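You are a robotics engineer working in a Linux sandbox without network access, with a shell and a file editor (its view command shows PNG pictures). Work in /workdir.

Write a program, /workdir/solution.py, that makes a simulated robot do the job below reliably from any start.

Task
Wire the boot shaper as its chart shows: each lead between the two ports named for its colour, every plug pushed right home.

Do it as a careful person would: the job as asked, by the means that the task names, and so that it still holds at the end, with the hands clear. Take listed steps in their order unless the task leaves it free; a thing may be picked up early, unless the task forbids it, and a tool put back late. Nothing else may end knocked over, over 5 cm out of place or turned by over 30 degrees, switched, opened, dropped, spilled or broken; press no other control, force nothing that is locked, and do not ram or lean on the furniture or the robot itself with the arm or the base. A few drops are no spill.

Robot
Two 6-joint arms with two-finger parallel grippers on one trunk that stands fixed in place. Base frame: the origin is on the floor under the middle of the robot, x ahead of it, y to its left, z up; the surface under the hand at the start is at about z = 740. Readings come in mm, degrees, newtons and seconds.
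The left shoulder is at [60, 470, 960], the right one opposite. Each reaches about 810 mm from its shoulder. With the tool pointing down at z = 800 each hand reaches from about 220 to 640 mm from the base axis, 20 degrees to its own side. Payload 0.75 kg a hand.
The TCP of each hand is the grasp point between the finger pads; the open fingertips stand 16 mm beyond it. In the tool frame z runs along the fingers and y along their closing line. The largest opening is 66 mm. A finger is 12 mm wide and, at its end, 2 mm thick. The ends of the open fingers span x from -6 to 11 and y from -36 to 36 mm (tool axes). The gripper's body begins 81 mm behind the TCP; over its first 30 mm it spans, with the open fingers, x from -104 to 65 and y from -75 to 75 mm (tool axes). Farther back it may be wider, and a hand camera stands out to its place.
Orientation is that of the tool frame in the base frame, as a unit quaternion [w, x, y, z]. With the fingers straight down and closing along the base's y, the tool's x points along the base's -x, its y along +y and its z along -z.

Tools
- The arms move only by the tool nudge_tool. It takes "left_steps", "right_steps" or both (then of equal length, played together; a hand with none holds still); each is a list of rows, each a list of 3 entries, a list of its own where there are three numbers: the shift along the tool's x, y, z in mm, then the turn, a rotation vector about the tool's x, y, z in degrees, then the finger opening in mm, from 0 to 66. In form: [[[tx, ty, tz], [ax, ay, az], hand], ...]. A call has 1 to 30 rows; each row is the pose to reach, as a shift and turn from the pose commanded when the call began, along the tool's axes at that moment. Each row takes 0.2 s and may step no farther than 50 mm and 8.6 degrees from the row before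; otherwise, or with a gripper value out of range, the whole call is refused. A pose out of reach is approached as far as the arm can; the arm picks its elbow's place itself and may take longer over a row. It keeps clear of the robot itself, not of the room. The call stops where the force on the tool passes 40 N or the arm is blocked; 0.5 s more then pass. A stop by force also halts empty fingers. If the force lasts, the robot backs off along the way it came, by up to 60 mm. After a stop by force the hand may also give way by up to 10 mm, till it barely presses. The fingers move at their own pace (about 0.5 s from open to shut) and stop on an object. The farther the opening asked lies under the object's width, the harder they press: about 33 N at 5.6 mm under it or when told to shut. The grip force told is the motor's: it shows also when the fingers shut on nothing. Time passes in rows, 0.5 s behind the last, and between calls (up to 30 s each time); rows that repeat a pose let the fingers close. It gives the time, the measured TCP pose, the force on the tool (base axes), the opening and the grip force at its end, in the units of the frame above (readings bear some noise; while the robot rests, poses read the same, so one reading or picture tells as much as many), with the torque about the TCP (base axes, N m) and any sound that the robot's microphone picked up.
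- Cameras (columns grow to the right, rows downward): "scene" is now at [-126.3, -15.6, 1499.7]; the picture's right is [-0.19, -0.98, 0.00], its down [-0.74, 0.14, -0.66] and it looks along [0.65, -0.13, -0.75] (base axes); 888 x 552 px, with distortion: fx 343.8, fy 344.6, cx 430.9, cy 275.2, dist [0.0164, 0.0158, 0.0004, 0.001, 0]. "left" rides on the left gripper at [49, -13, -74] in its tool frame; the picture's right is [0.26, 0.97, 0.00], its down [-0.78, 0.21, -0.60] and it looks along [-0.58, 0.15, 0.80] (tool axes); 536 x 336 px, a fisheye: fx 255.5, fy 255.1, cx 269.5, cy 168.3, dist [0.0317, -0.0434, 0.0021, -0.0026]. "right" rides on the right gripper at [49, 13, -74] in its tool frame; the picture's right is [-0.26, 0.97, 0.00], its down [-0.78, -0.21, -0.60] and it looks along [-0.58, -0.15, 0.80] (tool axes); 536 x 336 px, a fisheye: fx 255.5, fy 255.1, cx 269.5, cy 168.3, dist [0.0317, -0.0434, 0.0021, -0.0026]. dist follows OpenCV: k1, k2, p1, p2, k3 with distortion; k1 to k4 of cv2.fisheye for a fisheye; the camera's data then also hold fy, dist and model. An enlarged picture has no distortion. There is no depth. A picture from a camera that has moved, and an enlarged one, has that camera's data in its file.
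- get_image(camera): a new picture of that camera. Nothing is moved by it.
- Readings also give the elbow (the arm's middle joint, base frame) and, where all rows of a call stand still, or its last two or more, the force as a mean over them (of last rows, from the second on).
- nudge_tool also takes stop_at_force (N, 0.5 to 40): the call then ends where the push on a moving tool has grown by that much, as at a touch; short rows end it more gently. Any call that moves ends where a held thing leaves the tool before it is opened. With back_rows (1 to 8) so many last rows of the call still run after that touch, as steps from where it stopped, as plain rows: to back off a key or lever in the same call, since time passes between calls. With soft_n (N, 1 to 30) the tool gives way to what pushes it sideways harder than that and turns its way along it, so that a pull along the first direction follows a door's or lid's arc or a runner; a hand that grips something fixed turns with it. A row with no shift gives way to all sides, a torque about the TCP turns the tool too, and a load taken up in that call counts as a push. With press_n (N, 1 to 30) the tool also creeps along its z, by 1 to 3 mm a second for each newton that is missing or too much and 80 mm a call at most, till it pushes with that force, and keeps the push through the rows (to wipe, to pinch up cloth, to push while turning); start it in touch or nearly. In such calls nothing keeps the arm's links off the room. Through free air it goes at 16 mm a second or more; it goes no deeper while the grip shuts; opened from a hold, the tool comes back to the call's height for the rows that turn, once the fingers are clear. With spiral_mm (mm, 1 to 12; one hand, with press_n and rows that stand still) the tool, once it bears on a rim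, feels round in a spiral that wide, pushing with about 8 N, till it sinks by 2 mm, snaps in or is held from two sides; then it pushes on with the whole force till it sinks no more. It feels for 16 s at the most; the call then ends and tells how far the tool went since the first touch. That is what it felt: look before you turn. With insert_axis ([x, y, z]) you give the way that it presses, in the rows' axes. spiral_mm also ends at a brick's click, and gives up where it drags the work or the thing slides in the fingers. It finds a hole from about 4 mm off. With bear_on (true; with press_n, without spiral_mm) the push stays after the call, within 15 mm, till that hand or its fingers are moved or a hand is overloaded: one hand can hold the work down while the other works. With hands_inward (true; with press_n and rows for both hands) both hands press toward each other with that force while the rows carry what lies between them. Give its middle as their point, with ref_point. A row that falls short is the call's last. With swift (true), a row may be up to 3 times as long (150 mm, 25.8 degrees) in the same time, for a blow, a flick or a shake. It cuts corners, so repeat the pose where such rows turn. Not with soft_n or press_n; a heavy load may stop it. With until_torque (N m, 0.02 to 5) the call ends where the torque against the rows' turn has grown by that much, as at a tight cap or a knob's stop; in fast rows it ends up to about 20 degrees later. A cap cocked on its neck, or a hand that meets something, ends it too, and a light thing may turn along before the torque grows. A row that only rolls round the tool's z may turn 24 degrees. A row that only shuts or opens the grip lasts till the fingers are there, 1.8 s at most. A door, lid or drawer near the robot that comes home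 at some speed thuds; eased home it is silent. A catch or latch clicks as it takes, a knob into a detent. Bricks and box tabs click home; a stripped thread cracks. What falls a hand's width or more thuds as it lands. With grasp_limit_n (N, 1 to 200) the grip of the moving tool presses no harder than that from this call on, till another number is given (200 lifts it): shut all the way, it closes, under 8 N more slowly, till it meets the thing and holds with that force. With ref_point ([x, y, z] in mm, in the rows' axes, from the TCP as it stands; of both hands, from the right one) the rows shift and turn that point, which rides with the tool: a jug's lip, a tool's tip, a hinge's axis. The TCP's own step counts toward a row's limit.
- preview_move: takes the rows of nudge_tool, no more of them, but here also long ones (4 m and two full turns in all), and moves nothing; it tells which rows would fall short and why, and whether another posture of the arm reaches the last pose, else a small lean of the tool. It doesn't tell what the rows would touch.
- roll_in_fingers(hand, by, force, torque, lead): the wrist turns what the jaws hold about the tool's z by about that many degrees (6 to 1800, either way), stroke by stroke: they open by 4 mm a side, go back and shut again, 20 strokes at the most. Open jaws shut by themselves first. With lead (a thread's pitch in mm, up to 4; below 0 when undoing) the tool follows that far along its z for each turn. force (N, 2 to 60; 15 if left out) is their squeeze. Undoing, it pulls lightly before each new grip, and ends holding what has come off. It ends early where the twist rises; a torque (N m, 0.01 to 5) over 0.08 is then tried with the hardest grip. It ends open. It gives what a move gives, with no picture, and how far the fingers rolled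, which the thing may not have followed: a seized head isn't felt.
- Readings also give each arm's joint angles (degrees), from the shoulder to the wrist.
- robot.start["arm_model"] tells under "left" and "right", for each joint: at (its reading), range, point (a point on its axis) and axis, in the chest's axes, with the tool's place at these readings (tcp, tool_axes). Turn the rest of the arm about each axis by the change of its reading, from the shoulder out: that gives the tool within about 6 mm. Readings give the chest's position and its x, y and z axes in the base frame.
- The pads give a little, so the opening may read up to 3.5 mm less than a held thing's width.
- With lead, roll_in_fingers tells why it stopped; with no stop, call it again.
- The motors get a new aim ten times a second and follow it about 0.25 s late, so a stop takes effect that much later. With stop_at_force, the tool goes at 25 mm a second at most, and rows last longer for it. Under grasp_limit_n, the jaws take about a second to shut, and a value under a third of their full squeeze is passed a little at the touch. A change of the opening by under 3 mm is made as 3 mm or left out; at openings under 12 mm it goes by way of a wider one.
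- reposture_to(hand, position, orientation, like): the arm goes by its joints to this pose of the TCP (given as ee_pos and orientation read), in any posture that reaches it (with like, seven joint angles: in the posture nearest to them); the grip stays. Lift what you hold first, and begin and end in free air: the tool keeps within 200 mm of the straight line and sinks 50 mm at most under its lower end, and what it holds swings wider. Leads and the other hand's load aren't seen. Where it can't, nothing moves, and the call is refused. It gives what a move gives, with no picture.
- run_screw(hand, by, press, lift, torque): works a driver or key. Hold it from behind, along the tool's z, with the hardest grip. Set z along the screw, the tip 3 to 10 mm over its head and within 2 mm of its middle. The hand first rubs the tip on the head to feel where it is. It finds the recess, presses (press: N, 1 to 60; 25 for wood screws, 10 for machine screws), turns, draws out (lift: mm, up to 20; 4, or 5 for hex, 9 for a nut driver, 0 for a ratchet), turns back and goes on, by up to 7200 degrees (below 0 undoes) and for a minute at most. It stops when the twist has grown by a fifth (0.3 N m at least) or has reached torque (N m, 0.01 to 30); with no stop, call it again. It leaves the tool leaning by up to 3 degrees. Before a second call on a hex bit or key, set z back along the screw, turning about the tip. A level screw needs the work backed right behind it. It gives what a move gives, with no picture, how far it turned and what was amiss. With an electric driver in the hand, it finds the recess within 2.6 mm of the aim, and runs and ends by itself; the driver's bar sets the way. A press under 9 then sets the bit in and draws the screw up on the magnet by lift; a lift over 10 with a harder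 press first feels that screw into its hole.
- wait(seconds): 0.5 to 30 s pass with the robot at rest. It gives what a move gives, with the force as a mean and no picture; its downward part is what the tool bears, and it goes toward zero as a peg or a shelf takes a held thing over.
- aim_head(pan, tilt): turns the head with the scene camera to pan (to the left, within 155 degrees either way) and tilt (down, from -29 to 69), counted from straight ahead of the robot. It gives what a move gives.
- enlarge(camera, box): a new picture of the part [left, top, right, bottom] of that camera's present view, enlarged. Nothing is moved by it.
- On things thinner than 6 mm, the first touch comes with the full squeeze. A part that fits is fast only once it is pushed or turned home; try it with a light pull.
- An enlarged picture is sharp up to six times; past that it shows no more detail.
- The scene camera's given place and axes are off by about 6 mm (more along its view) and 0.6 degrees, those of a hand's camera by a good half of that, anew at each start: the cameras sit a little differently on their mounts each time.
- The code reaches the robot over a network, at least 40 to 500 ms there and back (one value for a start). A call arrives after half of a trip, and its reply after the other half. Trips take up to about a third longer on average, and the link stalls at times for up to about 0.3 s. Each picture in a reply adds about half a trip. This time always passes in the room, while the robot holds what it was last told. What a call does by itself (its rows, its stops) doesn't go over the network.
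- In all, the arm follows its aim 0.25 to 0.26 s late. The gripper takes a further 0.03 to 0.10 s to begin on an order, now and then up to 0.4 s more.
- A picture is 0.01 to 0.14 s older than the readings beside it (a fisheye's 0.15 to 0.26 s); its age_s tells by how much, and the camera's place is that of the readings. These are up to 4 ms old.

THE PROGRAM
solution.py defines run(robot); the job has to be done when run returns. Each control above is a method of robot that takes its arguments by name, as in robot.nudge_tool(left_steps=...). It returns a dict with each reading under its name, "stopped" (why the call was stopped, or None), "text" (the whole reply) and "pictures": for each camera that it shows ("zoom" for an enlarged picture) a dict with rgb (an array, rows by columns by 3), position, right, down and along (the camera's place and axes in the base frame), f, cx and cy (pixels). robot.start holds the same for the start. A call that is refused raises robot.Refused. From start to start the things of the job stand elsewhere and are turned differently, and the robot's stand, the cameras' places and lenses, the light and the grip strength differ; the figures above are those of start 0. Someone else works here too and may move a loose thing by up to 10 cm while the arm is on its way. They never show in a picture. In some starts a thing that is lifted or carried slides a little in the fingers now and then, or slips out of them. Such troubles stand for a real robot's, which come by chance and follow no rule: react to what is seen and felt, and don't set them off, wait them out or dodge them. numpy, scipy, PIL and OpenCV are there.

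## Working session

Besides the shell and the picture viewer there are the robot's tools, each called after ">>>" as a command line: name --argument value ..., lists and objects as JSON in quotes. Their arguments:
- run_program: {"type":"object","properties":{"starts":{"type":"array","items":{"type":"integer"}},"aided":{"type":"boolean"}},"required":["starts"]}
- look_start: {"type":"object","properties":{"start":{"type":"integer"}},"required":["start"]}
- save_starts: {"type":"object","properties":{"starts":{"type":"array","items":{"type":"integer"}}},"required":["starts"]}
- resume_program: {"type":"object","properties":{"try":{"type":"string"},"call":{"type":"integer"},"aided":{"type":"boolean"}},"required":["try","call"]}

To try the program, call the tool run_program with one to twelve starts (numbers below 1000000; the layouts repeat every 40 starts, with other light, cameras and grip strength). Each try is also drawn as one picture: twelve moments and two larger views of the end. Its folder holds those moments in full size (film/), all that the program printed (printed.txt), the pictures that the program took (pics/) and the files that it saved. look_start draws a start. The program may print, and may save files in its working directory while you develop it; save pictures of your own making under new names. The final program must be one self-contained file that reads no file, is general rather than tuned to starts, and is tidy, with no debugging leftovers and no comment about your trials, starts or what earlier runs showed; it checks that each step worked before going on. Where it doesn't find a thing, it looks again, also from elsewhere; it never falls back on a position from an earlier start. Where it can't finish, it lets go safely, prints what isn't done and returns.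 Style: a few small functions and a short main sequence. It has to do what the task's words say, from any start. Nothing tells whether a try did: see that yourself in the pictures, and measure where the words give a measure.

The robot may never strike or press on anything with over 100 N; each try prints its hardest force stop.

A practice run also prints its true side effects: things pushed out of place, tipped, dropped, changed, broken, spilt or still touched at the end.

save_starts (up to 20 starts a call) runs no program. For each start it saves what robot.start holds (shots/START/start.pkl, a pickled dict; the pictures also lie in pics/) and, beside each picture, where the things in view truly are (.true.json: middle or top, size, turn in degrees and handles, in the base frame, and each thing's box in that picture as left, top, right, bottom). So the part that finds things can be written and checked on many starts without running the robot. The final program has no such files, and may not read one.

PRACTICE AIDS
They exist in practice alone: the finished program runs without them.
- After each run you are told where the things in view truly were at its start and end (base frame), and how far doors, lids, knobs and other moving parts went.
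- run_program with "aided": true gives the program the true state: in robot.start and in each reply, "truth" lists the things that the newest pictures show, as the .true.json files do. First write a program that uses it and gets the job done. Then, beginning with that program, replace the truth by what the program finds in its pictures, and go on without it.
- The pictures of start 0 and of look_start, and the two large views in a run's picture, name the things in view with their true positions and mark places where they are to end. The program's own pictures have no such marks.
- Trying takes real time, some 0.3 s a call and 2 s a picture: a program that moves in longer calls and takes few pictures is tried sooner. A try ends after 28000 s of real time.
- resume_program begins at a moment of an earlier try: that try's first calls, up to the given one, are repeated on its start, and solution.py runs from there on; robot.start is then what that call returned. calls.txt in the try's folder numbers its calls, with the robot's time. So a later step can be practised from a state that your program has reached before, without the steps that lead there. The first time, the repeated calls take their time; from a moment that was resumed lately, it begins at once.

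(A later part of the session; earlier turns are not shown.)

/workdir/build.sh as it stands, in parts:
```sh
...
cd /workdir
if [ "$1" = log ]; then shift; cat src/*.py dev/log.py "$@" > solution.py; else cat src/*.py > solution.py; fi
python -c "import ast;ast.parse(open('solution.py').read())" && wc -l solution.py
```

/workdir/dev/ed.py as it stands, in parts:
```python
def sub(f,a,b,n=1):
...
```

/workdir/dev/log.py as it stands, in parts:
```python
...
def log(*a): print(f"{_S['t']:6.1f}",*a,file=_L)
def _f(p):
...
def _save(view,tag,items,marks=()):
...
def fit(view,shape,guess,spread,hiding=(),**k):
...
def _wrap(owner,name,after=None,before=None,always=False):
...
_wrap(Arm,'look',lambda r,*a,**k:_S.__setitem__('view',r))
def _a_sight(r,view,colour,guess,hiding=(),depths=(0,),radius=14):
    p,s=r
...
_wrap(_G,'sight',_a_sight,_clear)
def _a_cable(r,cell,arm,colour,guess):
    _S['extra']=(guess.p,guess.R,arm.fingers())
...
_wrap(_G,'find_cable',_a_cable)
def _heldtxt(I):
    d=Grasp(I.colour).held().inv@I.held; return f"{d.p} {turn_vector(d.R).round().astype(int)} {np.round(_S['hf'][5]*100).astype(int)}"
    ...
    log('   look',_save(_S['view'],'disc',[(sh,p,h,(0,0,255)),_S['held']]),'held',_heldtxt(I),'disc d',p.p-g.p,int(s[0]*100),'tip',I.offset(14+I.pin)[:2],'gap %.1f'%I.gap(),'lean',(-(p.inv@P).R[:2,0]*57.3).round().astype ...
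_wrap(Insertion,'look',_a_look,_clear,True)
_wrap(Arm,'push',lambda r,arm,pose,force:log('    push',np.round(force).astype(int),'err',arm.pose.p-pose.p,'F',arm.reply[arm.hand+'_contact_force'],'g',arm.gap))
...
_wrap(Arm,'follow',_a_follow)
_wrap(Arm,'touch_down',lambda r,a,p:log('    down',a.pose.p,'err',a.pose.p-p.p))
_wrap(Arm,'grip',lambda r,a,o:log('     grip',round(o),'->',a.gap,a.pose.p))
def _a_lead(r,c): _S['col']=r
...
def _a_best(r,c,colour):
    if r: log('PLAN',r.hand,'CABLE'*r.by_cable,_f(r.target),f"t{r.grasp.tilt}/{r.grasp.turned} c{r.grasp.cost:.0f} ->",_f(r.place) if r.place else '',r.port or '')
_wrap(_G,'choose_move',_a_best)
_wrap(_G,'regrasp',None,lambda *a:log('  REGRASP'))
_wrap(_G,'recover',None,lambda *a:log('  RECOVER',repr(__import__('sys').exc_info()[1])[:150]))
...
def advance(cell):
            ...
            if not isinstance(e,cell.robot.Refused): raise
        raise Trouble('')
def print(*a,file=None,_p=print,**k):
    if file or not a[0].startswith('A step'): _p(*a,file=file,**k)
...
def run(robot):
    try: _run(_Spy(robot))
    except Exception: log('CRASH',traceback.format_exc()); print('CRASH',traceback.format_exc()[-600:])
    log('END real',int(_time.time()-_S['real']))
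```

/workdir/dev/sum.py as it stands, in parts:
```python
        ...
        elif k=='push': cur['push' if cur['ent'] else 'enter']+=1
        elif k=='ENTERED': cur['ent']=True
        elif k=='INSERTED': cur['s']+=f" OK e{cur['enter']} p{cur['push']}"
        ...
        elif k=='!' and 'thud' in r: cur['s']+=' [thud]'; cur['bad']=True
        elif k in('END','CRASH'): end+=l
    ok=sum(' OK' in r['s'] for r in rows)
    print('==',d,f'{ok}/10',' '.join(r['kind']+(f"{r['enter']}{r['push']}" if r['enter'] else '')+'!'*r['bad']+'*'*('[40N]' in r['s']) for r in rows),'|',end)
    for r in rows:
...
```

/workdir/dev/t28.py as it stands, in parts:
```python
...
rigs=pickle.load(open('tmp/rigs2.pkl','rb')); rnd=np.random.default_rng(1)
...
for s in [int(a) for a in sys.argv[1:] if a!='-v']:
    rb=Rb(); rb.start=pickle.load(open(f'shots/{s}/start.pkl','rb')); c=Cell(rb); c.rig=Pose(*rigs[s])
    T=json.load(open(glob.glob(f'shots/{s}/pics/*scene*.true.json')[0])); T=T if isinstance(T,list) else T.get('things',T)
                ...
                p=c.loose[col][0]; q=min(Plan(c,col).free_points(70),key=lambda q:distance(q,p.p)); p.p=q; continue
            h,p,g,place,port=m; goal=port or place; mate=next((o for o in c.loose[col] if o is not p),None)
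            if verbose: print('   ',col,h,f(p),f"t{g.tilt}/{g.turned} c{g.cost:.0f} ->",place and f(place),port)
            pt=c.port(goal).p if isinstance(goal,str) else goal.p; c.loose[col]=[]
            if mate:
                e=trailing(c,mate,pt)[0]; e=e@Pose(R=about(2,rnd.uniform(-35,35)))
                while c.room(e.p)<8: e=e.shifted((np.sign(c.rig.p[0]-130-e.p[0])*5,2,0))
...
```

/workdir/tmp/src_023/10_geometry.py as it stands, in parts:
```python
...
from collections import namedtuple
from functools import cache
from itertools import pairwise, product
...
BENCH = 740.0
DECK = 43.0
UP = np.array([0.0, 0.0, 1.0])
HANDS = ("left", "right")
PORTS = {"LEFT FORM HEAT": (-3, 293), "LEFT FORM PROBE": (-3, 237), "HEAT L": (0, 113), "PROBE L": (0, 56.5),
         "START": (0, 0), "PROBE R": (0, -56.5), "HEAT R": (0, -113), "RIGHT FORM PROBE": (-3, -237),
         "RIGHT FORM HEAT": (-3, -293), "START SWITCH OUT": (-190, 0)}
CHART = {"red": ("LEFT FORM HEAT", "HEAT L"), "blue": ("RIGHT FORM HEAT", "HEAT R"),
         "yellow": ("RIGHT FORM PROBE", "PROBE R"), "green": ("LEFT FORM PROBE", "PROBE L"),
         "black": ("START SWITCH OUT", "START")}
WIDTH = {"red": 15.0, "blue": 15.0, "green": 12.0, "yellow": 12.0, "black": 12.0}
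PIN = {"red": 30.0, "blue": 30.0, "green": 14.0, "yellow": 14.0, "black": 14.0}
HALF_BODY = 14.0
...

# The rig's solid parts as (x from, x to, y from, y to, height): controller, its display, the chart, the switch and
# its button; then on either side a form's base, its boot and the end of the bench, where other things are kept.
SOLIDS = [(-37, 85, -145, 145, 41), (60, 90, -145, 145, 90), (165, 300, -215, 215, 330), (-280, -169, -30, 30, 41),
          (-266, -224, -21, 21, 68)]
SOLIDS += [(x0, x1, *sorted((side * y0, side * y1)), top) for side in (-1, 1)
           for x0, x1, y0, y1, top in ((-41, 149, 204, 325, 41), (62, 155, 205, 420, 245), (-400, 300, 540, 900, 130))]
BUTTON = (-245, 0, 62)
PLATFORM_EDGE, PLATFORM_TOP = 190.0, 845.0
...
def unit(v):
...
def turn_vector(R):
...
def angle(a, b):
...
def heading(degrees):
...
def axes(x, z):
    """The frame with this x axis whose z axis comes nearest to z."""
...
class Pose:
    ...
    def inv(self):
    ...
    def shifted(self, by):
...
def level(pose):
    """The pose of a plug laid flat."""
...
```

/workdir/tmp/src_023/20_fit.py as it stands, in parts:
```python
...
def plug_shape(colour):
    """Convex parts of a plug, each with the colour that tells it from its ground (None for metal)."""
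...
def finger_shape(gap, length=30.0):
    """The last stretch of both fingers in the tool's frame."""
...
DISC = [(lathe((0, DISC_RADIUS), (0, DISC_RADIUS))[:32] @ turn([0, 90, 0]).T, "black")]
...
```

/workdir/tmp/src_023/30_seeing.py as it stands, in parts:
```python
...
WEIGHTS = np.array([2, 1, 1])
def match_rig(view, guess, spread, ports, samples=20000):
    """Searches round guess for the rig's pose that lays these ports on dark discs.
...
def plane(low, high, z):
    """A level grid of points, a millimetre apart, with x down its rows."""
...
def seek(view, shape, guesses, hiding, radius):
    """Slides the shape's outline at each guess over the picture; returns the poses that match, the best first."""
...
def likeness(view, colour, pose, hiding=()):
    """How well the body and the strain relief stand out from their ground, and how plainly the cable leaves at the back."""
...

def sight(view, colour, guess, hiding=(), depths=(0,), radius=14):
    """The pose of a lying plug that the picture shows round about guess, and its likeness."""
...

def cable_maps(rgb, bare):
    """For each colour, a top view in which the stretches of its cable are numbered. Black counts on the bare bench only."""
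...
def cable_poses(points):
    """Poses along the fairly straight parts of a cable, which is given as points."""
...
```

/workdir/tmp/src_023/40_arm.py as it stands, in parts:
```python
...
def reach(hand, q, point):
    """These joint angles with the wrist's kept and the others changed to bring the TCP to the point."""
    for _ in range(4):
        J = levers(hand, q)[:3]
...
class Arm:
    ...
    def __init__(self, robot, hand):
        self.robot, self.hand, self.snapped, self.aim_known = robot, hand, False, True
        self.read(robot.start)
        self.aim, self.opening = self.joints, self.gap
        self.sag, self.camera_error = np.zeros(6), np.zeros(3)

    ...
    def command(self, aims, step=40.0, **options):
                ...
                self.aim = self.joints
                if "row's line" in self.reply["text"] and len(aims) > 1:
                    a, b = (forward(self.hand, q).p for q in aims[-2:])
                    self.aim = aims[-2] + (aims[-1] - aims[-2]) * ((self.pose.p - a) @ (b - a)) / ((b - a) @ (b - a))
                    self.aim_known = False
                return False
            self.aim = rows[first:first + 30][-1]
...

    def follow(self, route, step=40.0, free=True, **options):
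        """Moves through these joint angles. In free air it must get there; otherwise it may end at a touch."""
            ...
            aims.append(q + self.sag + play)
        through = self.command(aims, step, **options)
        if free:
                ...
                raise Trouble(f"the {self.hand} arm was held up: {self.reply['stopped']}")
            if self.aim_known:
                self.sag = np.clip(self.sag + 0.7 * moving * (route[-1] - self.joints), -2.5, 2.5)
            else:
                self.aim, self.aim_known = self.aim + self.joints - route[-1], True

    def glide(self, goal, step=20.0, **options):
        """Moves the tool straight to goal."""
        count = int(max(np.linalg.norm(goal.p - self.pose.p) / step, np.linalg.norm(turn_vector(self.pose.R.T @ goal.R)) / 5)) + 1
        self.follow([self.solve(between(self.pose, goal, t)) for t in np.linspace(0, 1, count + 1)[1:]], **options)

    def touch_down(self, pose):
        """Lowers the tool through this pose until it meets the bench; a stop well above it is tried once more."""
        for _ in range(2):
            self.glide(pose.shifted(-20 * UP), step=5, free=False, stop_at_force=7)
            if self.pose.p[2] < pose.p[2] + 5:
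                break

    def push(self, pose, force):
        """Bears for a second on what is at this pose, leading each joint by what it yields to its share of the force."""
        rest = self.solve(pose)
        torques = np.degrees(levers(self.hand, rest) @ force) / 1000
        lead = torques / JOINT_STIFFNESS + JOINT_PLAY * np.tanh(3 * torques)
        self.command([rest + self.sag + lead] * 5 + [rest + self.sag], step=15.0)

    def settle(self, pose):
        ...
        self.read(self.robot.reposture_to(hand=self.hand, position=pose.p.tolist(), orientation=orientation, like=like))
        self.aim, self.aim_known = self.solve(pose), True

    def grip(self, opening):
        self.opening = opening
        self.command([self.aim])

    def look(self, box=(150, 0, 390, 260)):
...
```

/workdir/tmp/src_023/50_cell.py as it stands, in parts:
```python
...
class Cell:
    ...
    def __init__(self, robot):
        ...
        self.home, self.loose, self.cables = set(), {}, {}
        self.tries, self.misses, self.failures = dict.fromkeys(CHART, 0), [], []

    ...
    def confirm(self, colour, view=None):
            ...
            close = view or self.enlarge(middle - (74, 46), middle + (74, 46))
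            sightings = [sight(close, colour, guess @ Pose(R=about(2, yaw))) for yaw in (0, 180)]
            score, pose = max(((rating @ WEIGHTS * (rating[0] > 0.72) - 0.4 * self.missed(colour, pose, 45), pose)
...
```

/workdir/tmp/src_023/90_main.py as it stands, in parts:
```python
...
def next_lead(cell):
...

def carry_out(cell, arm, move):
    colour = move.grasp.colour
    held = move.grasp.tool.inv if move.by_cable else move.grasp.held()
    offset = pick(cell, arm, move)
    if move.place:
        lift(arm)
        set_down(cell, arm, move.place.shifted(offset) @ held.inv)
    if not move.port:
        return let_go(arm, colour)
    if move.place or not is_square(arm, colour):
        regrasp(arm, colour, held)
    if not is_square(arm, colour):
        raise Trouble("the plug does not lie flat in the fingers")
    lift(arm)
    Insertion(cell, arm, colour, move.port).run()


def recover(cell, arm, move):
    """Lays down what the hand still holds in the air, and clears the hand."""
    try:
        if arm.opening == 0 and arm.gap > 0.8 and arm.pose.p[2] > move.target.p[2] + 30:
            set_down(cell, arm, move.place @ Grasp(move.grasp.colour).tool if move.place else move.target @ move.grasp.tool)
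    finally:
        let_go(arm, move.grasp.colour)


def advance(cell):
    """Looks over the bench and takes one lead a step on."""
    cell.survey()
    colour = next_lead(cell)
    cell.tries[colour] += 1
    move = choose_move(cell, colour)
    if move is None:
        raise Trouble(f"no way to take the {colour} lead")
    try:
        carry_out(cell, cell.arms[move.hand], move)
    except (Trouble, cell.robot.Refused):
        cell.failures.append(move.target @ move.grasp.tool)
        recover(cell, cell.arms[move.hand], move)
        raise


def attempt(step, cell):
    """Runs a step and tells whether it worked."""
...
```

View /workdir/tmp/a.png

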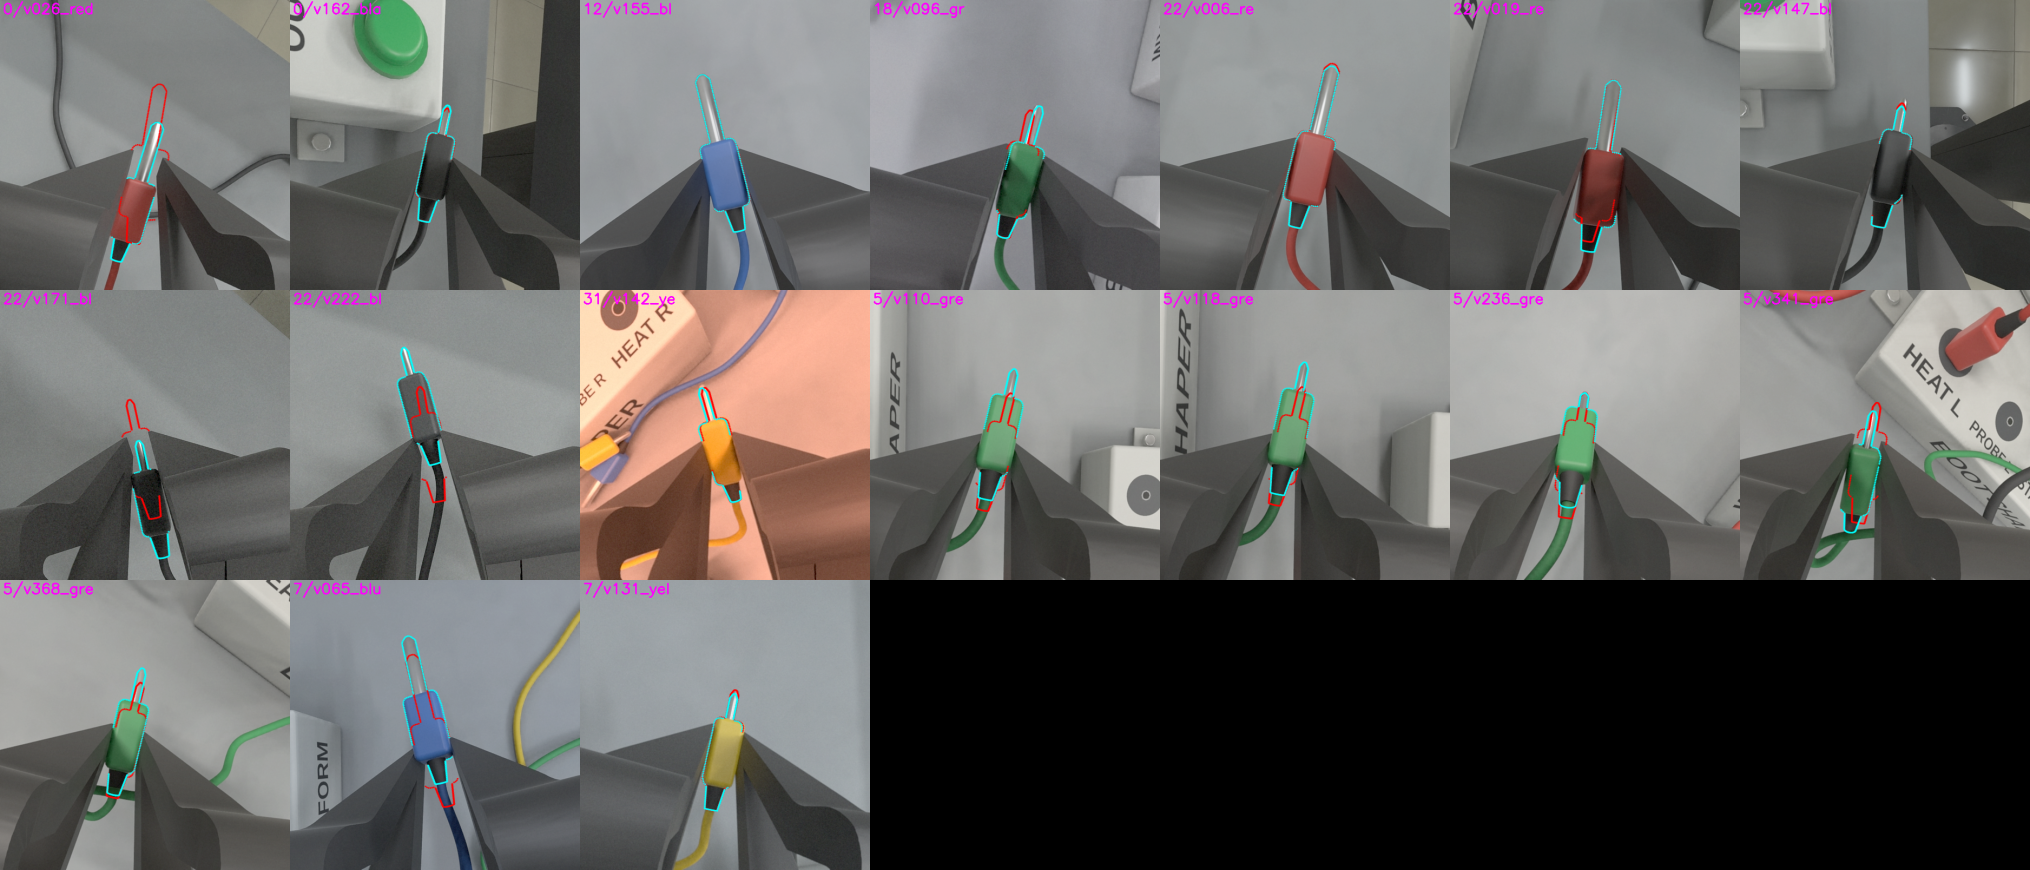

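```bash
cd /workdir && cat > tmp/e1.py <<'E'
exec(open('dev/ed.py').read())
# ---- solids
sub('10','''# The rig's solid parts as (x from, x to, y from, y to, height): controller, its display, the chart, the switch and
# its button; then on either side a form's base, its boot and the end of the bench, where other things are kept.
''','''# The rig's solid parts as (x from, x to, y from, y to, height): controller, its display, the chart, the switch and
# its button; then on either side a form's base, its boot, the end of the bench where other things are kept, and
# the tabs by which the boxes are screwed down.
''')
sub('10','''           for x0, x1, y0, y1, top in ((-41, 149, 204, 325, 41), (62, 155, 205, 420, 245), (-400, 300, 540, 900, 130))]''',
'''           for x0, x1, y0, y1, top in ((-41, 149, 204, 325, 41), (62, 155, 205, 420, 245), (-400, 300, 540, 900, 130),
                                       (10, 37, 145, 172, 6), (42, 67, 186, 355, 6), (-243, -218, 30, 54, 6))]''')
# ---- sight
s=open('src/30_seeing.py').read()
a=s.index('def sight('); b=s.index('def cable_maps')
s=s[:a]+'''def sight(view, colour, guesses, hiding=(), spread=None):
    """The pose and likeness of the plug that the picture shows round about one of the guesses.

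    With a spread it is looked for farther afield, and its pose is fitted.
    """
    shape = plug_shape(colour)
    starts = seek(view, shape, guesses, hiding, 45 if spread else 14)
    fits = [fit(view, shape, start, spread, hiding) for start in starts[:4]] if spread else [(start, 0) for start in starts]
    rated = [(pose, likeness(view, colour, pose, hiding), shares) for pose, shares in fits]
    return max(rated, key=lambda found: (found[1] + found[2]) @ WEIGHTS)[:2]


def swung(pose):
    """The pose of a lying plug, turned a little either way."""
    return [pose @ Pose(R=about(2, yaw)) for yaw in range(-18, 19, 6)]


'''+s[b:]
open('src/30_seeing.py','w').write(s)
sub('50','sight(close, colour, guess @ Pose(R=about(2, yaw)))','sight(close, colour, swung(guess @ Pose(R=about(2, yaw))))')
sub('50','self.tries, self.misses, self.failures =','self.tries, self.misses, self.taken =')
# ---- arm
sub('40','''        self.robot, self.hand, self.snapped, self.aim_known = robot, hand, False, True
        self.read(robot.start)
        self.aim, self.opening = self.joints, self.gap
''','''        self.robot, self.hand, self.snapped = robot, hand, False
        self.read(robot.start)
        self.aim, self.opening = self.joints, 66.0
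''')
sub('40','''                if "row's line" in self.reply["text"] and len(aims) > 1:
                    a, b = (forward(self.hand, q).p for q in aims[-2:])
                    self.aim = aims[-2] + (aims[-1] - aims[-2]) * ((self.pose.p - a) @ (b - a)) / ((b - a) @ (b - a))
                    self.aim_known = False
''','')
sub('40','def follow(self, route, step=40.0, free=True, **options):','def follow(self, route, step=40.0, free=True):')
sub('40','through = self.command(aims, step, **options)','through = self.command(aims, step)')
sub('40','''            if self.aim_known:
                self.sag = np.clip(self.sag + 0.7 * moving * (route[-1] - self.joints), -2.5, 2.5)
            else:
                self.aim, self.aim_known = self.aim + self.joints - route[-1], True
''','''            self.sag = np.clip(self.sag + 0.7 * moving * (route[-1] - self.joints), -2.5, 2.5)
''')
sub('40','def glide(self, goal, step=20.0, **options):','def glide(self, goal, step=20.0, free=True):')
sub('40','np.linspace(0, 1, count + 1)[1:]], **options)','np.linspace(0, 1, count + 1)[1:]], free=free)')
s=open('src/40_arm.py').read()
a=s.index('    def touch_down('); b=s.index('    def push(')
s=s[:a]+'''    def touch_down(self, pose):
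        """Lowers the tool to this pose and on, step by step, until the bench holds it up."""
        self.glide(pose.shifted(-3 * UP), step=5, free=False)
        for _ in range(5):
            last = self.pose
            self.command([self.aim + self.solve(last.shifted(-6 * UP)) - self.joints])
            if last.p[2] - self.pose.p[2] < 2.7:
                break

    def relax(self):
        """Stops bearing on what the tool touches."""
        self.command([self.joints + self.sag])

'''+s[b:]
open('src/40_arm.py','w').write(s)
sub('40','self.aim, self.aim_known = self.solve(pose), True','self.aim = self.solve(pose)')
sub('40','''    def grip(self, opening):
        self.opening = opening
        self.command([self.aim])
''','''    def grip(self, opening, squeeze=200):
        self.opening = opening
        self.command([self.aim], grasp_limit_n=squeeze)
''')
E
python tmp/e1.py && cat > src/60_plan.py <<'E'


# ---------------------------------------------------------------- planning

SLACK = 255.0  # a carried plug drags its mate along from this far
TETHER = 195.0  # a lead that is fast at one end draws its other end this near
BACK = 90.0
TILTS = (72, 55, 90)
BODY, NECK, CABLE = 4, 23, 45  # how far behind a plug's middle the fingers take it
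PIVOT, LIMIT = 30.0, 700.0
PAD = np.array([3.0, 0.0, 9.5])


def cheapest(options):
    return min(options, key=lambda option: option[0], default=(np.inf, None))


class Grasp:
    """A way to take a lying plug: the angle from its pin to the fingers, the hand's yaw about it, its roll, and where."""

    def __init__(self, colour, tilt=55, yaw=0, roll=0, rear=BODY):
        self.colour, self.tilt, self.rear, self.turned = colour, tilt, rear, 180 * (abs(yaw) > 90)
        self.pivotable = rear == BODY and not self.turned
        self.insertable = self.pivotable and tilt == 55 and abs(roll) < 20
        width, skew = WIDTH[colour] if rear == BODY else 7.0, np.radians(abs(abs(yaw) - self.turned))
        self.opening = width / np.cos(skew) + 12 * np.tan(skew) + 14
        R = about(2, yaw) @ about(0, roll) @ about(1, tilt - 90) @ about(0, 180)
        tips = np.array(list(product((-2, 8), (-width / 2 - 3, width / 2 + 3), (16,)))) @ R.T
        self.tool = Pose((*((-rear, 0, 0) - R @ PAD)[:2], 2.5 - WIDTH[colour] / 2 - tips[:, 2].min()), R)
        self.points, self.margins = hand_points(self.opening)
        self.cost = 50 * skew + 1.5 * abs(roll) + 1.5 * (rear - BODY)

    @cached_property
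    def squared(self):
        """The grasp once the fingers have squared the plug."""
        return Grasp(self.colour, self.tilt, self.turned, 0, self.rear)


@cache
def all_grasps(colour):
    ways = product(TILTS, (0, -15, 15, -30, 30, 180, -165, 165, -150, 150), (0, -15, 15, -30, 30), (BODY, NECK, CABLE))
    return sorted((Grasp(colour, *way) for way in ways), key=lambda grasp: grasp.cost)


def strain(hand, tool, back=BACK):
    """The cost of the postures at this tool pose and on the way in along the fingers; infinite out of range."""
    postures = [inverse(hand, tool @ Pose((0, 0, -d))) for d in (0, back)]
    if any(q is None for q in postures) or np.abs(postures[0] - postures[1]).max() > 70:
        return np.inf
    spare = min(np.min([q - JOINT_RANGES[:, 0], JOINT_RANGES[:, 1] - q]) for q in postures)
    return np.inf if spare < 2 else 2 * max(14 - spare, 0)


def grasp_cost(cell, hand, target, grasp):
    """How awkward this grasp is on a plug, or a piece of cable, that lies so; infinite where it cannot be done."""
    tool = target @ grasp.tool
    cost = strain(hand, tool)
    if cost == np.inf:
        return cost
    points = tool(grasp.points)
    way = np.array([points, points - 40 * tool.R[:, 2]])
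    rooms = cell.room(way) - grasp.margins
    if (rooms < np.where(way[..., 2] < BENCH + DECK, -5, 1)).any() or (points[:, 2] - 2 * grasp.margins).min() < BENCH - 9:
        return np.inf
    others = [other((x, 0, 0)) for plugs in cell.loose.values() for other in plugs for x in (-8, 8)
              if np.linalg.norm(other.p - target.p) > 8]
    crowding = max(14 - np.linalg.norm(points[:, None] - others, axis=2).min(), 0) if others else 0
    repeats = sum(np.linalg.norm(tool.p - taken.p) < 15 and np.trace(tool.R.T @ taken.R) > 2.9 for taken in cell.taken)
    return cost + grasp.cost + 4 * max(12 - rooms.min(), 0) + 25 * max(2 - rooms.min(), 0) + 6 * crowding + 70 * repeats


def upright(disc, azimuth, gap=0.0):
    """A plug's pose over a port, its upper face toward a hand that points this way; at gap 0 it is home."""
    return Pose(disc((0, 0, HALF_BODY + gap)), axes(-disc.R[:, 2], -heading(azimuth)))


def stance(cell, hand, port, held):
    """The cost and azimuth of the best way for this hand to put a plug, held so, into the port."""
    (points, margins), best = hand_points(28.0), (np.inf, None)
    for azimuth in range(-130, 131, 5):
        tool = upright(cell.port(port), azimuth) @ held.inv
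        cost = strain(hand, tool, 110.0)
        if cost < np.inf:
            clear = (cell.room(tool(points)) - margins)[points[:, 2] < -10].min()
            cost += 3 * max(70 - inverse(hand, tool)[2], 0) + 3 * max(10 - clear, 0) + abs(azimuth) / 5
            best = cheapest([best, (cost if clear > -3 else np.inf, azimuth)])
    return best


def distance(a, b):
    """On the level."""
    return np.hypot(*(a - b)[:2])


def trailing(cell, plug, point, slack=SLACK):
    """Where a loose plug comes to lie when its mate is taken to the point, and the cost of that."""
    way = (plug.p - point) * (1, 1, 0)
    drag = np.linalg.norm(way) - slack
    if drag <= 0:
        return plug, 0.2 * max(-55 - drag, 0)
    end = Pose(plug.p - drag * unit(way), axes(way, UP))
    return end, 0.15 * drag + 70 * (cell.room(np.linspace(plug.p, end.p, 8)[1:]).min() < 10)


Move = namedtuple("Move", "hand target grasp spot port by_cable", defaults=[False])


class Plan:
    """Weighs what to do next with a lead.

    In a move, a hand takes a plug or the cable and goes to a spot on the bench, to a port, or by the one to the other.
    """

    def __init__(self, cell, colour):
        self.cell, self.colour, self.ports, self.anchor = cell, colour, cell.open_ports(colour), cell.anchor(colour)
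        self.slanted, self.steep = Grasp(colour), Grasp(colour, 90)
        self.stances = {}
        for port in self.ports:
            costs = {hand: stance(cell, hand, port, self.slanted.tool.inv)[0] for hand in HANDS}
            self.stances |= {(hand, port): cost - min(costs.values()) for hand, cost in costs.items() if cost < np.inf}

    def takes(self, target):
        """The cost, hand and grasp of the cheapest workable grasp of each kind."""
        kinds = {}
        for grasp, hand in product(all_grasps(self.colour), HANDS):
            kind = hand, grasp.tilt, grasp.turned, grasp.pivotable, grasp.insertable
            best = kinds.get(kind, (np.inf,))
            if grasp.cost < best[0]:
                kinds[kind] = cheapest([best, (grasp_cost(self.cell, hand, target, grasp), hand, grasp)])
        return [take for take in kinds.values() if take[0] < np.inf]

    def onward(self, hand, mate):
        """The cost and name of the best port for a plug in this hand, with what that does to the mate."""
        ways = []
        for port in self.ports:
            cost, point = self.stances.get((hand, port), np.inf), self.cell.port(port).p
            if mate and cost < np.inf:
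                end, drag = trailing(self.cell, mate, point, TETHER)
                cost += drag + 2.5 * max(55 - self.cell.room(end.p), 0) + max(160 - distance(mate.p, point), 0)
            ways.append((cost, port))
        return cheapest(ways)

    def within(self, point, length):
        return self.anchor is None or distance(point, self.anchor) < length

    def free_points(self, room):
        """Points of the bench that have this much room and that the lead can reach."""
        grid = self.cell.bench(BENCH + WIDTH[self.colour] / 2)[:-170:22, ::30].reshape(-1, 3)
        grid = grid[(self.cell.room(grid) > room) & (grid[:, 0] > max(PLATFORM_EDGE + 80, self.cell.rig.p[0] - 280))]
        return [point for point in grid if self.within(point, SLACK)]

    def places(self, plug, mate):
        """The cost of bringing the plug to each free point, its pose there in line with its cable, and the mate's."""
        others = [other.p for plugs in self.cell.loose.values() for other in plugs if other is not plug]
        cables = self.cell.bench(BENCH)[sum(self.cell.cables[colour] for colour in CHART if colour != self.colour) > 0][::10]
        for point in self.free_points(45):
            end, cost = trailing(self.cell, mate or plug @ Pose((-240, 0, 0)), point)
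            tail = end.p if self.anchor is None else self.anchor
            cost = cost if self.anchor is None else 0.3 * max(180 - distance(point, tail), 0)
            cost += 0.08 * distance(point, plug.p) + 0.5 * max(80 - self.cell.room(point), 0)
            cost += sum(1.5 * max(70 - distance(point, other), 0) for other in others)
            cost += 1.5 * (40 - np.linalg.norm(cables - point, axis=1).min(initial=40))
            yield cost, Pose(point, axes((point - tail) * (1, 1, 0), UP)), mate and end

    def pivot(self, hand, places):
        """The cost, spot and port of the best way for this hand to swivel its plug on the bench and go on to a port."""
        best = (LIMIT, None, None)
        for cost, place, mate in places:
            onward, port = self.onward(hand, mate) if cost < best[0] else (np.inf, None)
            for yaw in range(-105, 106, 15):
                taut = 0 if self.anchor is None else max(distance(place.p, self.anchor) + 0.6 * abs(yaw) - SLACK + 20, 0)
                total = PIVOT + cost + onward + 0.3 * abs(yaw) + taut
                if total < best[0]:
                    laid = place @ Pose(R=about(2, yaw))
                    best = cheapest([best, (total + grasp_cost(self.cell, hand, laid, self.slanted), laid @ self.slanted.tool, port)])
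        return best

    def prospect(self, plug, mate):
        """The cost of going on with a plug that is to lie so, which its cable may swing either way."""
        costs = np.full(3, 260 + 0.3 * min(abs(plug.p[1] - self.cell.port(port).p[1]) for port in self.ports))
        for hand in {hand for hand, _ in self.stances}:
            takes = [min(grasp_cost(self.cell, hand, plug @ Pose(R=about(2, yaw)), grasp) + extra
                         for grasp, extra in ((self.slanted, 0), (self.steep, PIVOT + 20))) for yaw in (-30, 0, 30)]
            costs = np.minimum(costs, self.onward(hand, mate)[0] + np.array(takes))
        return costs.mean()

    def insertion(self, plug, mate, takes, places):
        """The best move that ends with this plug in a port."""
        best = (LIMIT, None)
        for hand in {hand for hand, _ in self.stances}:
            onward, port = self.onward(hand, mate)
            for kind, (cost, spot, port) in (("insertable", (onward, None, port)), ("pivotable", self.pivot(hand, places))):
                best = cheapest([best] + [(cost + take, Move(hand, plug, grasp, spot, port))
                                          for take, by, grasp in takes if by == hand and getattr(grasp, kind)])
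        return best

    def relocation(self, plug, takes, places, limit):
        """The best move, under this cost, that lays the plug where the lead is easier to go on with."""
        best = (limit, None)
        for cost, place, mate in places:
            if cost + min(take[0] for take in takes) < best[0] and distance(place.p, plug.p) > 50 and self.within(place.p, TETHER + 10):
                cost += min(self.prospect(place, mate), self.prospect(mate, place) if mate else np.inf)
                for (take, hand, grasp), yaw in product(takes, (0, -25, 25, -50, 50)):
                    total, laid = cost + take + 0.5 * abs(yaw), place @ Pose(R=about(2, yaw))
                    if total < best[0]:
                        total += grasp_cost(self.cell, hand, laid, grasp.squared) - grasp.squared.cost
                        best = cheapest([best, (total, Move(hand, plug, grasp, laid @ grasp.squared.tool, None))])
        return best

    def plug_move(self):
        """The best move of one of the loose plugs, or None."""
        plugs, best, toll = self.cell.loose[self.colour], (LIMIT, None), 70 + 15 * self.cell.tries[self.colour]
        for plug in plugs:
            mate, takes = next((other for other in plugs if other is not plug), None), self.takes(plug)
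            if takes:
                places = sorted(self.places(plug, mate), key=lambda place: place[0])
                best = cheapest([best, self.insertion(plug, mate, takes, places)])
                cost, move = self.relocation(plug, takes, places, best[0] - toll if best[1] else LIMIT)
                best = (cost + toll, move) if move else best
        return best[1]

    def tug(self):
        """A move that takes the cable near an end that is hidden or hemmed in, and draws that end into the open; or None."""
        cell, best = self.cell, (np.inf, None)
        points = cell.bench(BENCH + WIDTH[self.colour] / 2)[cell.cables[self.colour] > 0]
        if not len(points):
            return None
        if cell.loose[self.colour]:
            end = cell.loose[self.colour][cell.tries[self.colour] % len(cell.loose[self.colour])].p
        else:
            end = points[cell.room(points).argmin() if self.anchor is None else np.linalg.norm(points - self.anchor, axis=1).argmax()]
        shifts = sorted((point - end for point in self.free_points(70) if distance(point, end) > 70), key=np.linalg.norm)[:12]
        for piece in sorted(cable_poses(points), key=lambda piece: distance(piece.p, end)):
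            far = 0.6 * abs(distance(piece.p, end) - 50)
            for (take, hand, grasp), shift in product(self.takes(piece) if far < best[0] else (), shifts):
                laid, cost = piece.shifted(shift * (1, 1, 0)), far + take + 0.3 * np.linalg.norm(shift) + (90 - grasp.tilt)
                if cost < best[0] and grasp.rear == BODY and (self.within(laid.p, 190) or not self.within(piece.p, distance(laid.p, self.anchor))):
                    best = cheapest([best, (cost + grasp_cost(cell, hand, laid, grasp), Move(hand, piece, grasp, laid @ grasp.tool, None, True))])
        return best[1]
E
sed -i 's/^from functools import cache$/from functools import cache, cached_property/' src/10_geometry.py
cat > src/70_act.py <<'E'


# ---------------------------------------------------------------- handling a plug

PUSHES = [(12, 0, 0), (20, 0, 0), (25, 0, 0), (29, 0, 0), (32, 0, 0), (32, 5, 0), (32, -5, 0)]
GIVE = 0.15  # mm to a newton that the arm bends without its readings showing it
LOOSE = 4  # N: a squeeze that lets a plug swivel between the fingers


def find_plug(arm, colour, guess):
    """The lying plug as the hand's camera shows it round about guess, or None. It may stand on its pin's tip."""
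    view = arm.look()
    ray = unit(guess.p - view.pose.p)
    guesses = [pose @ Pose(R=about(1, pitch)) for depth, pitch in ((8, 0), (0, 0), (-8, 0), (-10, 20))
               for pose in swung(guess.shifted(depth * ray))]
    pose, rating = sight(view, colour, guesses, arm.fingers(), (3, 2, 4, 3, 6, 4))
    return level(pose) if rating @ WEIGHTS > 2.2 and angle(level(pose).R[:, 0], guess.R[:, 0]) < 30 else None


def find_cable(cell, arm, colour, guess):
    """The piece of cable nearest to guess that the hand's camera shows, or None."""
    view, grid = arm.look(), plane(guess.p[:2] - 70, guess.p[:2] + 70, guess.p[2])
    pieces = [Pose(piece.p, axes(piece.R[:, 0] * np.sign(piece.R[:, 0] @ guess.R[:, 0]), UP))
              for piece in cable_poses(grid[cell.trace(view, grid, arm.fingers())[colour] > 0])]
    return cheapest((distance(piece.p, guess.p) + angle(piece.R[:, 0], guess.R[:, 0]) / 2, piece) for piece in pieces
                    if angle(piece.R[:, 0], guess.R[:, 0]) < 35)[1]


def pick(cell, arm, move):
    """Closes in on the move's target under the hand's camera and takes it. Returns how far off it lay."""
    grasp, seen, colour = move.grasp, move.target, move.grasp.colour
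    arm.opening = grasp.opening
    cell.travel(arm, seen @ grasp.tool @ Pose((0, 0, -BACK)))
    for back in (25, 0):
        seen = find_cable(cell, arm, colour, seen) if move.by_cable else find_plug(arm, colour, seen)
        if seen is None or distance(seen.p, move.target.p) > 50:
            cell.misses.append((colour, move.target))
            raise Trouble("it is not where it was seen")
        arm.glide((seen @ grasp.tool @ Pose((0, 0, -back))).shifted(10 * UP), step=15)
    cell.shifts.append(cell.shift + seen.p - move.target.p)
    arm.touch_down(seen @ grasp.tool)
    arm.grip(0)
    if arm.gap > 1.45 * WIDTH[colour] or arm.gap < 2 and grasp.rear < CABLE and not move.by_cable:
        raise Trouble(f"the fingers closed to {arm.gap} mm")
    return (seen.p - move.target.p) * (1, 1, 0)


def lift(arm):
    arm.glide((arm.pose @ Pose((0, 0, -20))).shifted(25 * UP))


def set_down(cell, arm, spot):
    """Carries what the hand holds to this tool pose and presses it on the bench, held so loosely that it lies flat."""
    cell.travel(arm, spot.shifted(45 * UP), load=np.array([0, 0, 45]))
    arm.glide(spot.shifted(18 * UP))
    arm.grip(0, LOOSE)
    arm.touch_down(spot)


def let_go(arm, colour):
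    """Opens the fingers and draws them off along their length."""
    arm.grip(min(max(arm.gap + 4, WIDTH[colour] + 13), 66))
    arm.glide(arm.pose @ Pose((0, 0, -55)), step=12, free=False)


def find_port(cell, view, port):
    """The port's disc in the hand's picture, told from its neighbours by the pattern of the free ports."""
    names = [port] + [name for name in PORTS if name != port and name not in cell.home]
    matches = [match_rig(view, cell.rig.shifted((0, y, 0)), (15, 12, 10, 2, 2, 3), names) for y in (-28, 0, 28)]
    discs = [(rig @ Pose((*PORTS[port], DECK)), np.tanh(2 * contrasts).sum()) for rig, contrasts in matches]
    return max(discs, key=lambda found: found[1] - (distance(found[0].p, cell.port(port).p) / 70) ** 2)[0]


class Insertion:
    """A plug in the fingers and the port that it goes into, both as the hand's camera last showed them."""

    def __init__(self, cell, arm, colour, port):
        self.cell, self.arm, self.colour, self.port, self.pin = cell, arm, colour, port, PIN[colour]
        self.held, self.disc, self.azimuth = Grasp(colour).tool.inv, cell.port(port), None

    def tool(self, gap):
        """The tool's pose that holds the plug upright over its hole, this far from home."""
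        return upright(self.disc, self.azimuth, gap) @ self.held.inv

    def offset(self, x):
        """Where this point of the plug's axis is, from the middle of the disc."""
        return self.disc.inv(self.arm.pose(self.held((x, 0, 0))))

    def gap(self):
        return self.offset(HALF_BODY)[2]

    def check_grip(self):
        if self.arm.gap < 2:
            raise Trouble("the plug slipped out of the fingers")

    def see_hold(self):
        """Finds how the plug lies in the fingers, and tells whether it can go into the port like that."""
        self.check_grip()
        arm = self.arm
        guesses = [arm.pose @ self.held @ Pose((-d, 0, d), about(1, pitch)) for d in (-6, 0, 6, 12) for pitch in (-12, 0, 12, 24)]
        pose, rating = sight(arm.look(), self.colour, guesses, arm.fingers(), (3, 1.5, 3, 3, 6, 2))
        self.held = arm.pose.inv @ pose
        return rating @ WEIGHTS > 2.2 and 28 < angle(self.held.R[:, 0], UP) < 66 and self.held.inv(PAD)[0] < 8

    def look(self, spread=1.2, box=(150, 0, 390, 260)):
        """Follows the plug and the disc in a new picture."""
        arm, shape, shown = self.arm, plug_shape(self.colour), self.gap() + HALF_BODY - 1
        view, side = arm.look(box), spread if arm.opening else 0.7
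        plug, _ = fit(view, shape, arm.pose @ self.held, (spread, side, spread, 1, 2 * spread, 1.5 * side), arm.fingers(),
                      keep=lambda points: points[:, 0] < shown)
        self.held, hiding = arm.pose.inv @ plug, arm.fingers() + [plug(part) for part, _ in shape]
        self.disc, shares = fit(view, DISC, self.disc, (spread + 2, spread + 2, spread + 2, 2.5, 2.5, 0.1), hiding)
        if shares[0] < 0.4 and self.gap() > self.pin:
            raise Trouble("the port is not to be seen")

    def approach(self):
        """Carries the plug to just over its port."""
        arm, cell = self.arm, self.cell
        self.azimuth = stance(cell, arm.hand, self.port, self.held)[1]
        if self.azimuth is None:
            raise Trouble("the hand cannot get at the port")
        cell.travel(arm, self.tool(0) @ Pose((0, 25, -110)), load=self.held((HALF_BODY + self.pin, 0, 0)))
        self.check_grip()
        self.disc = find_port(cell, arm.look(None), self.port)
        self.look(2.5, (110, 0, 430, 260))
        arm.glide(self.tool(self.pin + 14).shifted(-10 * heading(self.azimuth)))
        self.look(1.5)

    def align(self, ahead):
        """Brings the pin's tip just over the hole, or this far beyond it."""
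        shift = ahead * heading(self.azimuth)
        for _ in range(4):
            self.arm.glide(self.tool(self.pin + 3).shifted(shift), step=5)
            self.check_grip()
            self.look()
            if np.linalg.norm((self.offset(HALF_BODY + self.pin) - shift @ self.disc.R)[:2]) < 1.3:
                break
        return shift

    def enter(self):
        """Puts the pin into the hole, trying a little nearer and farther where it lands on the rim."""
        for ahead in (0, 0, 1.2, -1.2, 2.2, -2.2):
            shift = self.align(ahead)
            tool = self.tool(self.pin - 8).shifted(shift)
            self.arm.glide(tool, step=2, free=False)
            for force in (6, 14):
                self.arm.push(tool, -force * UP)
                self.look(2)
                if self.gap() < self.pin - 5 or self.arm.snapped:
                    return True
                if self.gap() > self.pin - 2:
                    break
        return False

    def sliding(self, since):
        """Whether the fingers have slid along the plug since they held it so, or would meet the deck before it is home."""
        tips = self.disc.inv(self.tool(0)(np.vstack([part for part, _ in finger_shape(self.arm.gap)])))
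        return tips[:, 2].min() < 1 or (self.held.inv(PAD) - since.inv(PAD))[0] > 7

    def seat(self):
        """Pushes the plug down its hole, harder and harder and at last with a wiggle, until it snaps home."""
        arm, entry, held, down = self.arm, self.arm.pose, self.held, -self.disc.R[:, 2]
        for force, *sway in PUSHES:
            if arm.snapped or self.gap() > self.pin or self.sliding(held):
                break
            depth = (arm.pose.p - entry.p) @ down + max(self.gap() - self.pin / 3, 0) + GIVE * force
            arm.push(entry.shifted(depth * down), np.r_[sway, 0] + force * down)
            self.look(2)
        arm.relax()

    def take_neck(self):
        """Leaves the plug standing in its hole and takes it by the neck, so that the fingers bear on its shoulders."""
        arm, R = self.arm, self.tool(0).R
        plug = upright(self.disc, self.azimuth, np.clip(self.gap(), 0, self.pin - 5))
        arm.grip(WIDTH[self.colour] + 12)
        for spread in (3, 2):
            arm.glide(Pose(plug((-NECK - 1, 0, 0)) - R @ PAD, R), step=5, free=False)
            self.held = arm.pose.inv @ plug
            self.look(spread)
            plug = arm.pose @ self.held
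        arm.grip(0)
        self.held = arm.pose.inv @ plug
        self.look(2.5)

    def run(self):
        self.arm.snapped = False
        self.approach()
        try:
            for turn in range(4):
                if self.gap() > self.pin - 2:
                    if not self.enter():
                        break
                else:
                    self.take_neck()
                self.seat()
                if self.arm.snapped:
                    return
            raise Trouble(f"the plug did not go home in {self.port}")
        finally:
            if self.arm.snapped:
                self.cell.home.add(self.port)
                let_go(self.arm, self.colour)
            else:
                self.arm.glide(self.tool(self.pin + 20), step=5, free=False)
E
python - <<'E'
exec(open('dev/ed.py').read())
s=open('src/90_main.py').read()
a=s.index('def carry_out('); b=s.index('def attempt(')
s=s[:a]+'''def carry_out(cell, arm, move):
    colour = move.grasp.colour
    spot = (move.spot or move.target @ move.grasp.tool).shifted(pick(cell, arm, move))
    if not move.port:
        lift(arm)
        set_down(cell, arm, spot)
        return let_go(arm, colour)
    for flatten in (move.spot is not None, True):
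        if flatten:
            lift(arm)
            set_down(cell, arm, spot)
            arm.grip(0)
        lift(arm)
        insertion = Insertion(cell, arm, colour, move.port)
        if insertion.see_hold():
            return insertion.run()
    raise Trouble("the plug lies askew in the fingers")


def recover(cell, arm, move):
    """Lays down what the hand still holds in the air, and clears the hand."""
    try:
        if arm.opening == 0 and arm.gap > 2 and arm.pose.p[2] > move.target.p[2] + 30:
            set_down(cell, arm, move.spot or move.target @ move.grasp.tool)
    finally:
        let_go(arm, move.grasp.colour)


def advance(cell):
    """Looks over the bench and takes one lead a step on."""
    cell.survey()
    colour = next_lead(cell)
    cell.tries[colour] += 1
    move = choose_move(cell, colour)
    if move is None:
        raise Trouble(f"no way to take the {colour} lead")
    cell.taken.append(move.target @ move.grasp.tool)
    try:
        carry_out(cell, cell.arms[move.hand], move)
    except (Trouble, cell.robot.Refused):
        recover(cell, cell.arms[move.hand], move)
        raise


'''+s[b:]
open('src/90_main.py','w').write(s)
sub('70','for turn in range(4):','for _ in range(4):')
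# ---- logger
s=open('dev/log.py').read()
a=s.index('def _a_sight('); b=s.index('def _a_cable(')
s=s[:a]+'''def _a_sight(r,view,colour,guesses,hiding=(),spread=None):
    p,s=r; _S['rating']=s
    if spread:
        guess=guesses[10] if len(guesses)>16 else guesses[5]; _S['extra']=(guess.p,guess.R,hiding)
        _S['vn']=_save(view,'sight' if len(guesses)>16 else 'held',[(plug_shape(colour),p,hiding,(255,255,0) if s@WEIGHTS>2.2 else (0,0,255))])
        if len(guesses)>16: log('   sight',_S['vn'],_f(p),'d',p.p-guess.p,np.round(s*100).astype(int))
    else: _S.setdefault('conf',[]).append(f"{_f(p)}{s@WEIGHTS:.1f}/{s[0]:.2f}")
_wrap(_G,'sight',_a_sight,_clear)
'''+s[b:]
a=s.index('def _heldtxt('); b=s.index("_wrap(Insertion,'look'")
s=s[:a]+'''def _heldtxt(I,sh):
    d=Grasp(I.colour).tool@I.held; return f"pad {I.held.inv(PAD)} tilt {angle(I.held.R[:,0],UP):.0f} rot {turn_vector(d.R).round().astype(int)} {np.round(sh*100).astype(int)}"
_wrap(Insertion,'see_hold',lambda r,I:log('   held',_S['vn'],r,_heldtxt(I,_S['rating']),'gap',I.arm.gap))
def _a_look(r,I,*a,**k):
    if not _S['fits'] or _S['fits'][-1][0] is not DISC: return
    sh,g,sp,h,p,s=_S['fits'][-1]; P=I.arm.pose@I.held; hf=_S['fits'][-2]
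    log('   look',_save(_S['view'],'disc',[(sh,p,h,(0,0,255)),(hf[0],hf[4],hf[3],(255,255,0))]),_heldtxt(I,hf[5]),'disc d',p.p-g.p,int(s[0]*100),'tip',I.offset(14+I.pin)[:2],'gap %.1f'%I.gap(),'lean',(-(p.inv@P).R[:2,0]*57.3).round().astype(int),'tz',[(int(x['centre'][2]),x.get('tilt')) for x in (_S['truth'] or []) if x['name']==I.colour+' plug' and np.hypot(*(np.array(x['centre'])-p.p)[:2])<60])
'''+s[b:]
s=s.replace("_wrap(Arm,'grip',lambda r,a,o:log('     grip',round(o),'->',a.gap,a.pose.p))","_wrap(Arm,'grip',lambda r,a,o,sq=200:log('     grip',round(o),sq,'->',a.gap,a.reply[a.hand+'_finger_force'],a.pose.p))")
s=s.replace("""f"t{r.grasp.tilt}/{r.grasp.turned} c{r.grasp.cost:.0f} ->",_f(r.place) if r.place else ''""","""f"t{r.grasp.tilt}/{r.grasp.turned}{'' if r.grasp.rear==BODY else 'r%d'%r.grasp.rear} c{r.grasp.cost:.0f} ->",_f(r.spot@(Grasp(colour) if r.port else r.grasp.squared).tool.inv) if r.spot else ''""")
s=s.replace("_wrap(_G,'regrasp',None,lambda *a:log('  REGRASP'))","_wrap(Insertion,'take_neck',None,lambda *a:log('  NECK'))")
s=s.replace("""        raise Trouble('')
""","""        _S['bad']=_S.get('bad',0)+(.3 if 'no way' in repr(e) else 1)
        if _S['bad']>=_S.get('cap',7): raise _Enough()
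        raise Trouble('')
    if sum(cell.tries.values())>=28 and len(cell.home)<10: raise _Enough()
class _Enough(Exception): pass
""")
s=s.replace("""    except Exception: log('CRASH'""","""    except _Enough: log('CAPPED')
    except Exception: log('CRASH'""")
s=s.replace("_wrap(Arm,'touch_down',lambda r,a,p:log('    down',a.pose.p,'err',a.pose.p-p.p))","_wrap(Arm,'touch_down',lambda r,a,p:log('    down',a.pose.p,'err',a.pose.p-p.p,'F',a.reply[a.hand+'_contact_force'],'dt %.1f'%(_S['t']-_S['t0']),'g',a.gap),lambda *a:_S.__setitem__('t0',_S['t']))")
open('dev/log.py','w').write(s)
sub('dev/sum.py',"        elif k=='ENTERED'","        elif k=='NECK': cur['s']+=' NECK'; cur['neck']=cur.get('neck','')+'n'\n        elif k=='held' and 'False' in r: cur['s']+=' askew'; cur['neck']=cur.get('neck','')+'a'\n        elif k=='ENTERED'")
sub('dev/sum.py',"+'!'*r['bad']","+r.get('neck','')+'!'*r['bad']")
sub('dev/sum.py',"('END','CRASH')","('END','CRASH','CAPPED')")
sub('dev/t28.py',"h,p,g,place,port=m; goal","h,p,g,place,port,_=m; place=place and place@(Grasp(col) if port else g.squared).tool.inv; goal")
sub('dev/t28.py',"c.rig=Pose(*rigs[s])","c.rig=Pose(*rigs[s]); c.cables={k:np.zeros(c.bench(0).shape[:2],int) for k in CHART}")
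sub('dev/t28.py',"e=trailing(c,mate,pt)[0];","e=trailing(c,mate,pt,TETHER if port else SLACK)[0]; e=Pose(e.p,axes((e.p-pt)*(1,1,0),UP));")
sub('dev/t28.py','c{g.cost:.0f} ->"','r{g.rear} c{g.cost:.0f} ->"')
E
./build.sh log && (python dev/t28.py 0 1 2 3 4 5 6 7 > tmp/p1.txt 2>&1 & python dev/t28.py 12 18 22 31 36 9 10 11; wait; cat tmp/p1.txt)
```

```text
1446 solution.py
12 rig [492 103] red II blu II yel PI gre II bla PrI 6s
18 rig [542  65] red II blu IP yel II gre rPI bla IP 7s
22 rig [578 -51] red II blu PrI yel II gre IrP bla IP 5s
31 rig [545 -49] red IP blu PP yel II gre PP bla IP 4s
36 rig [487  59] red II blu II yel II gre II bla IP 6s
9 rig [533 -44] red II blu IP yel PP gre IrP bla PI 6s
10 rig [593 149] red IP blu II yel IP gre PI bla II 4s
11 rig [581  51] red II blu PP yel IP gre rPI bla IP 6s
pivots 28 reloc 6 stuck 0 unfinished 0
0 rig [533 -57] red PI blu II yel II gre PP bla IP 4s
1 rig [596  44] red IP blu PI yel II gre PrI bla IP 5s
2 rig [578  54] red II blu PrI yel IP gre rIP bla II 6s
3 rig [537  -8] red IP blu II yel II gre IrP bla IP 5s
4 rig [577   0] red II blu PrI yel II gre IrP bla II 9s
5 rig [536 103] red PrI blu II yel II gre PP bla IP 5s
6 rig [584  57] red IP blu IP yel II gre PrP bla IP 6s
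7 rig [601 111] red II blu IrP yel IrrP gre PI bla PP 5s
pivots 30 reloc 11 stuck 0 unfinished 0
```

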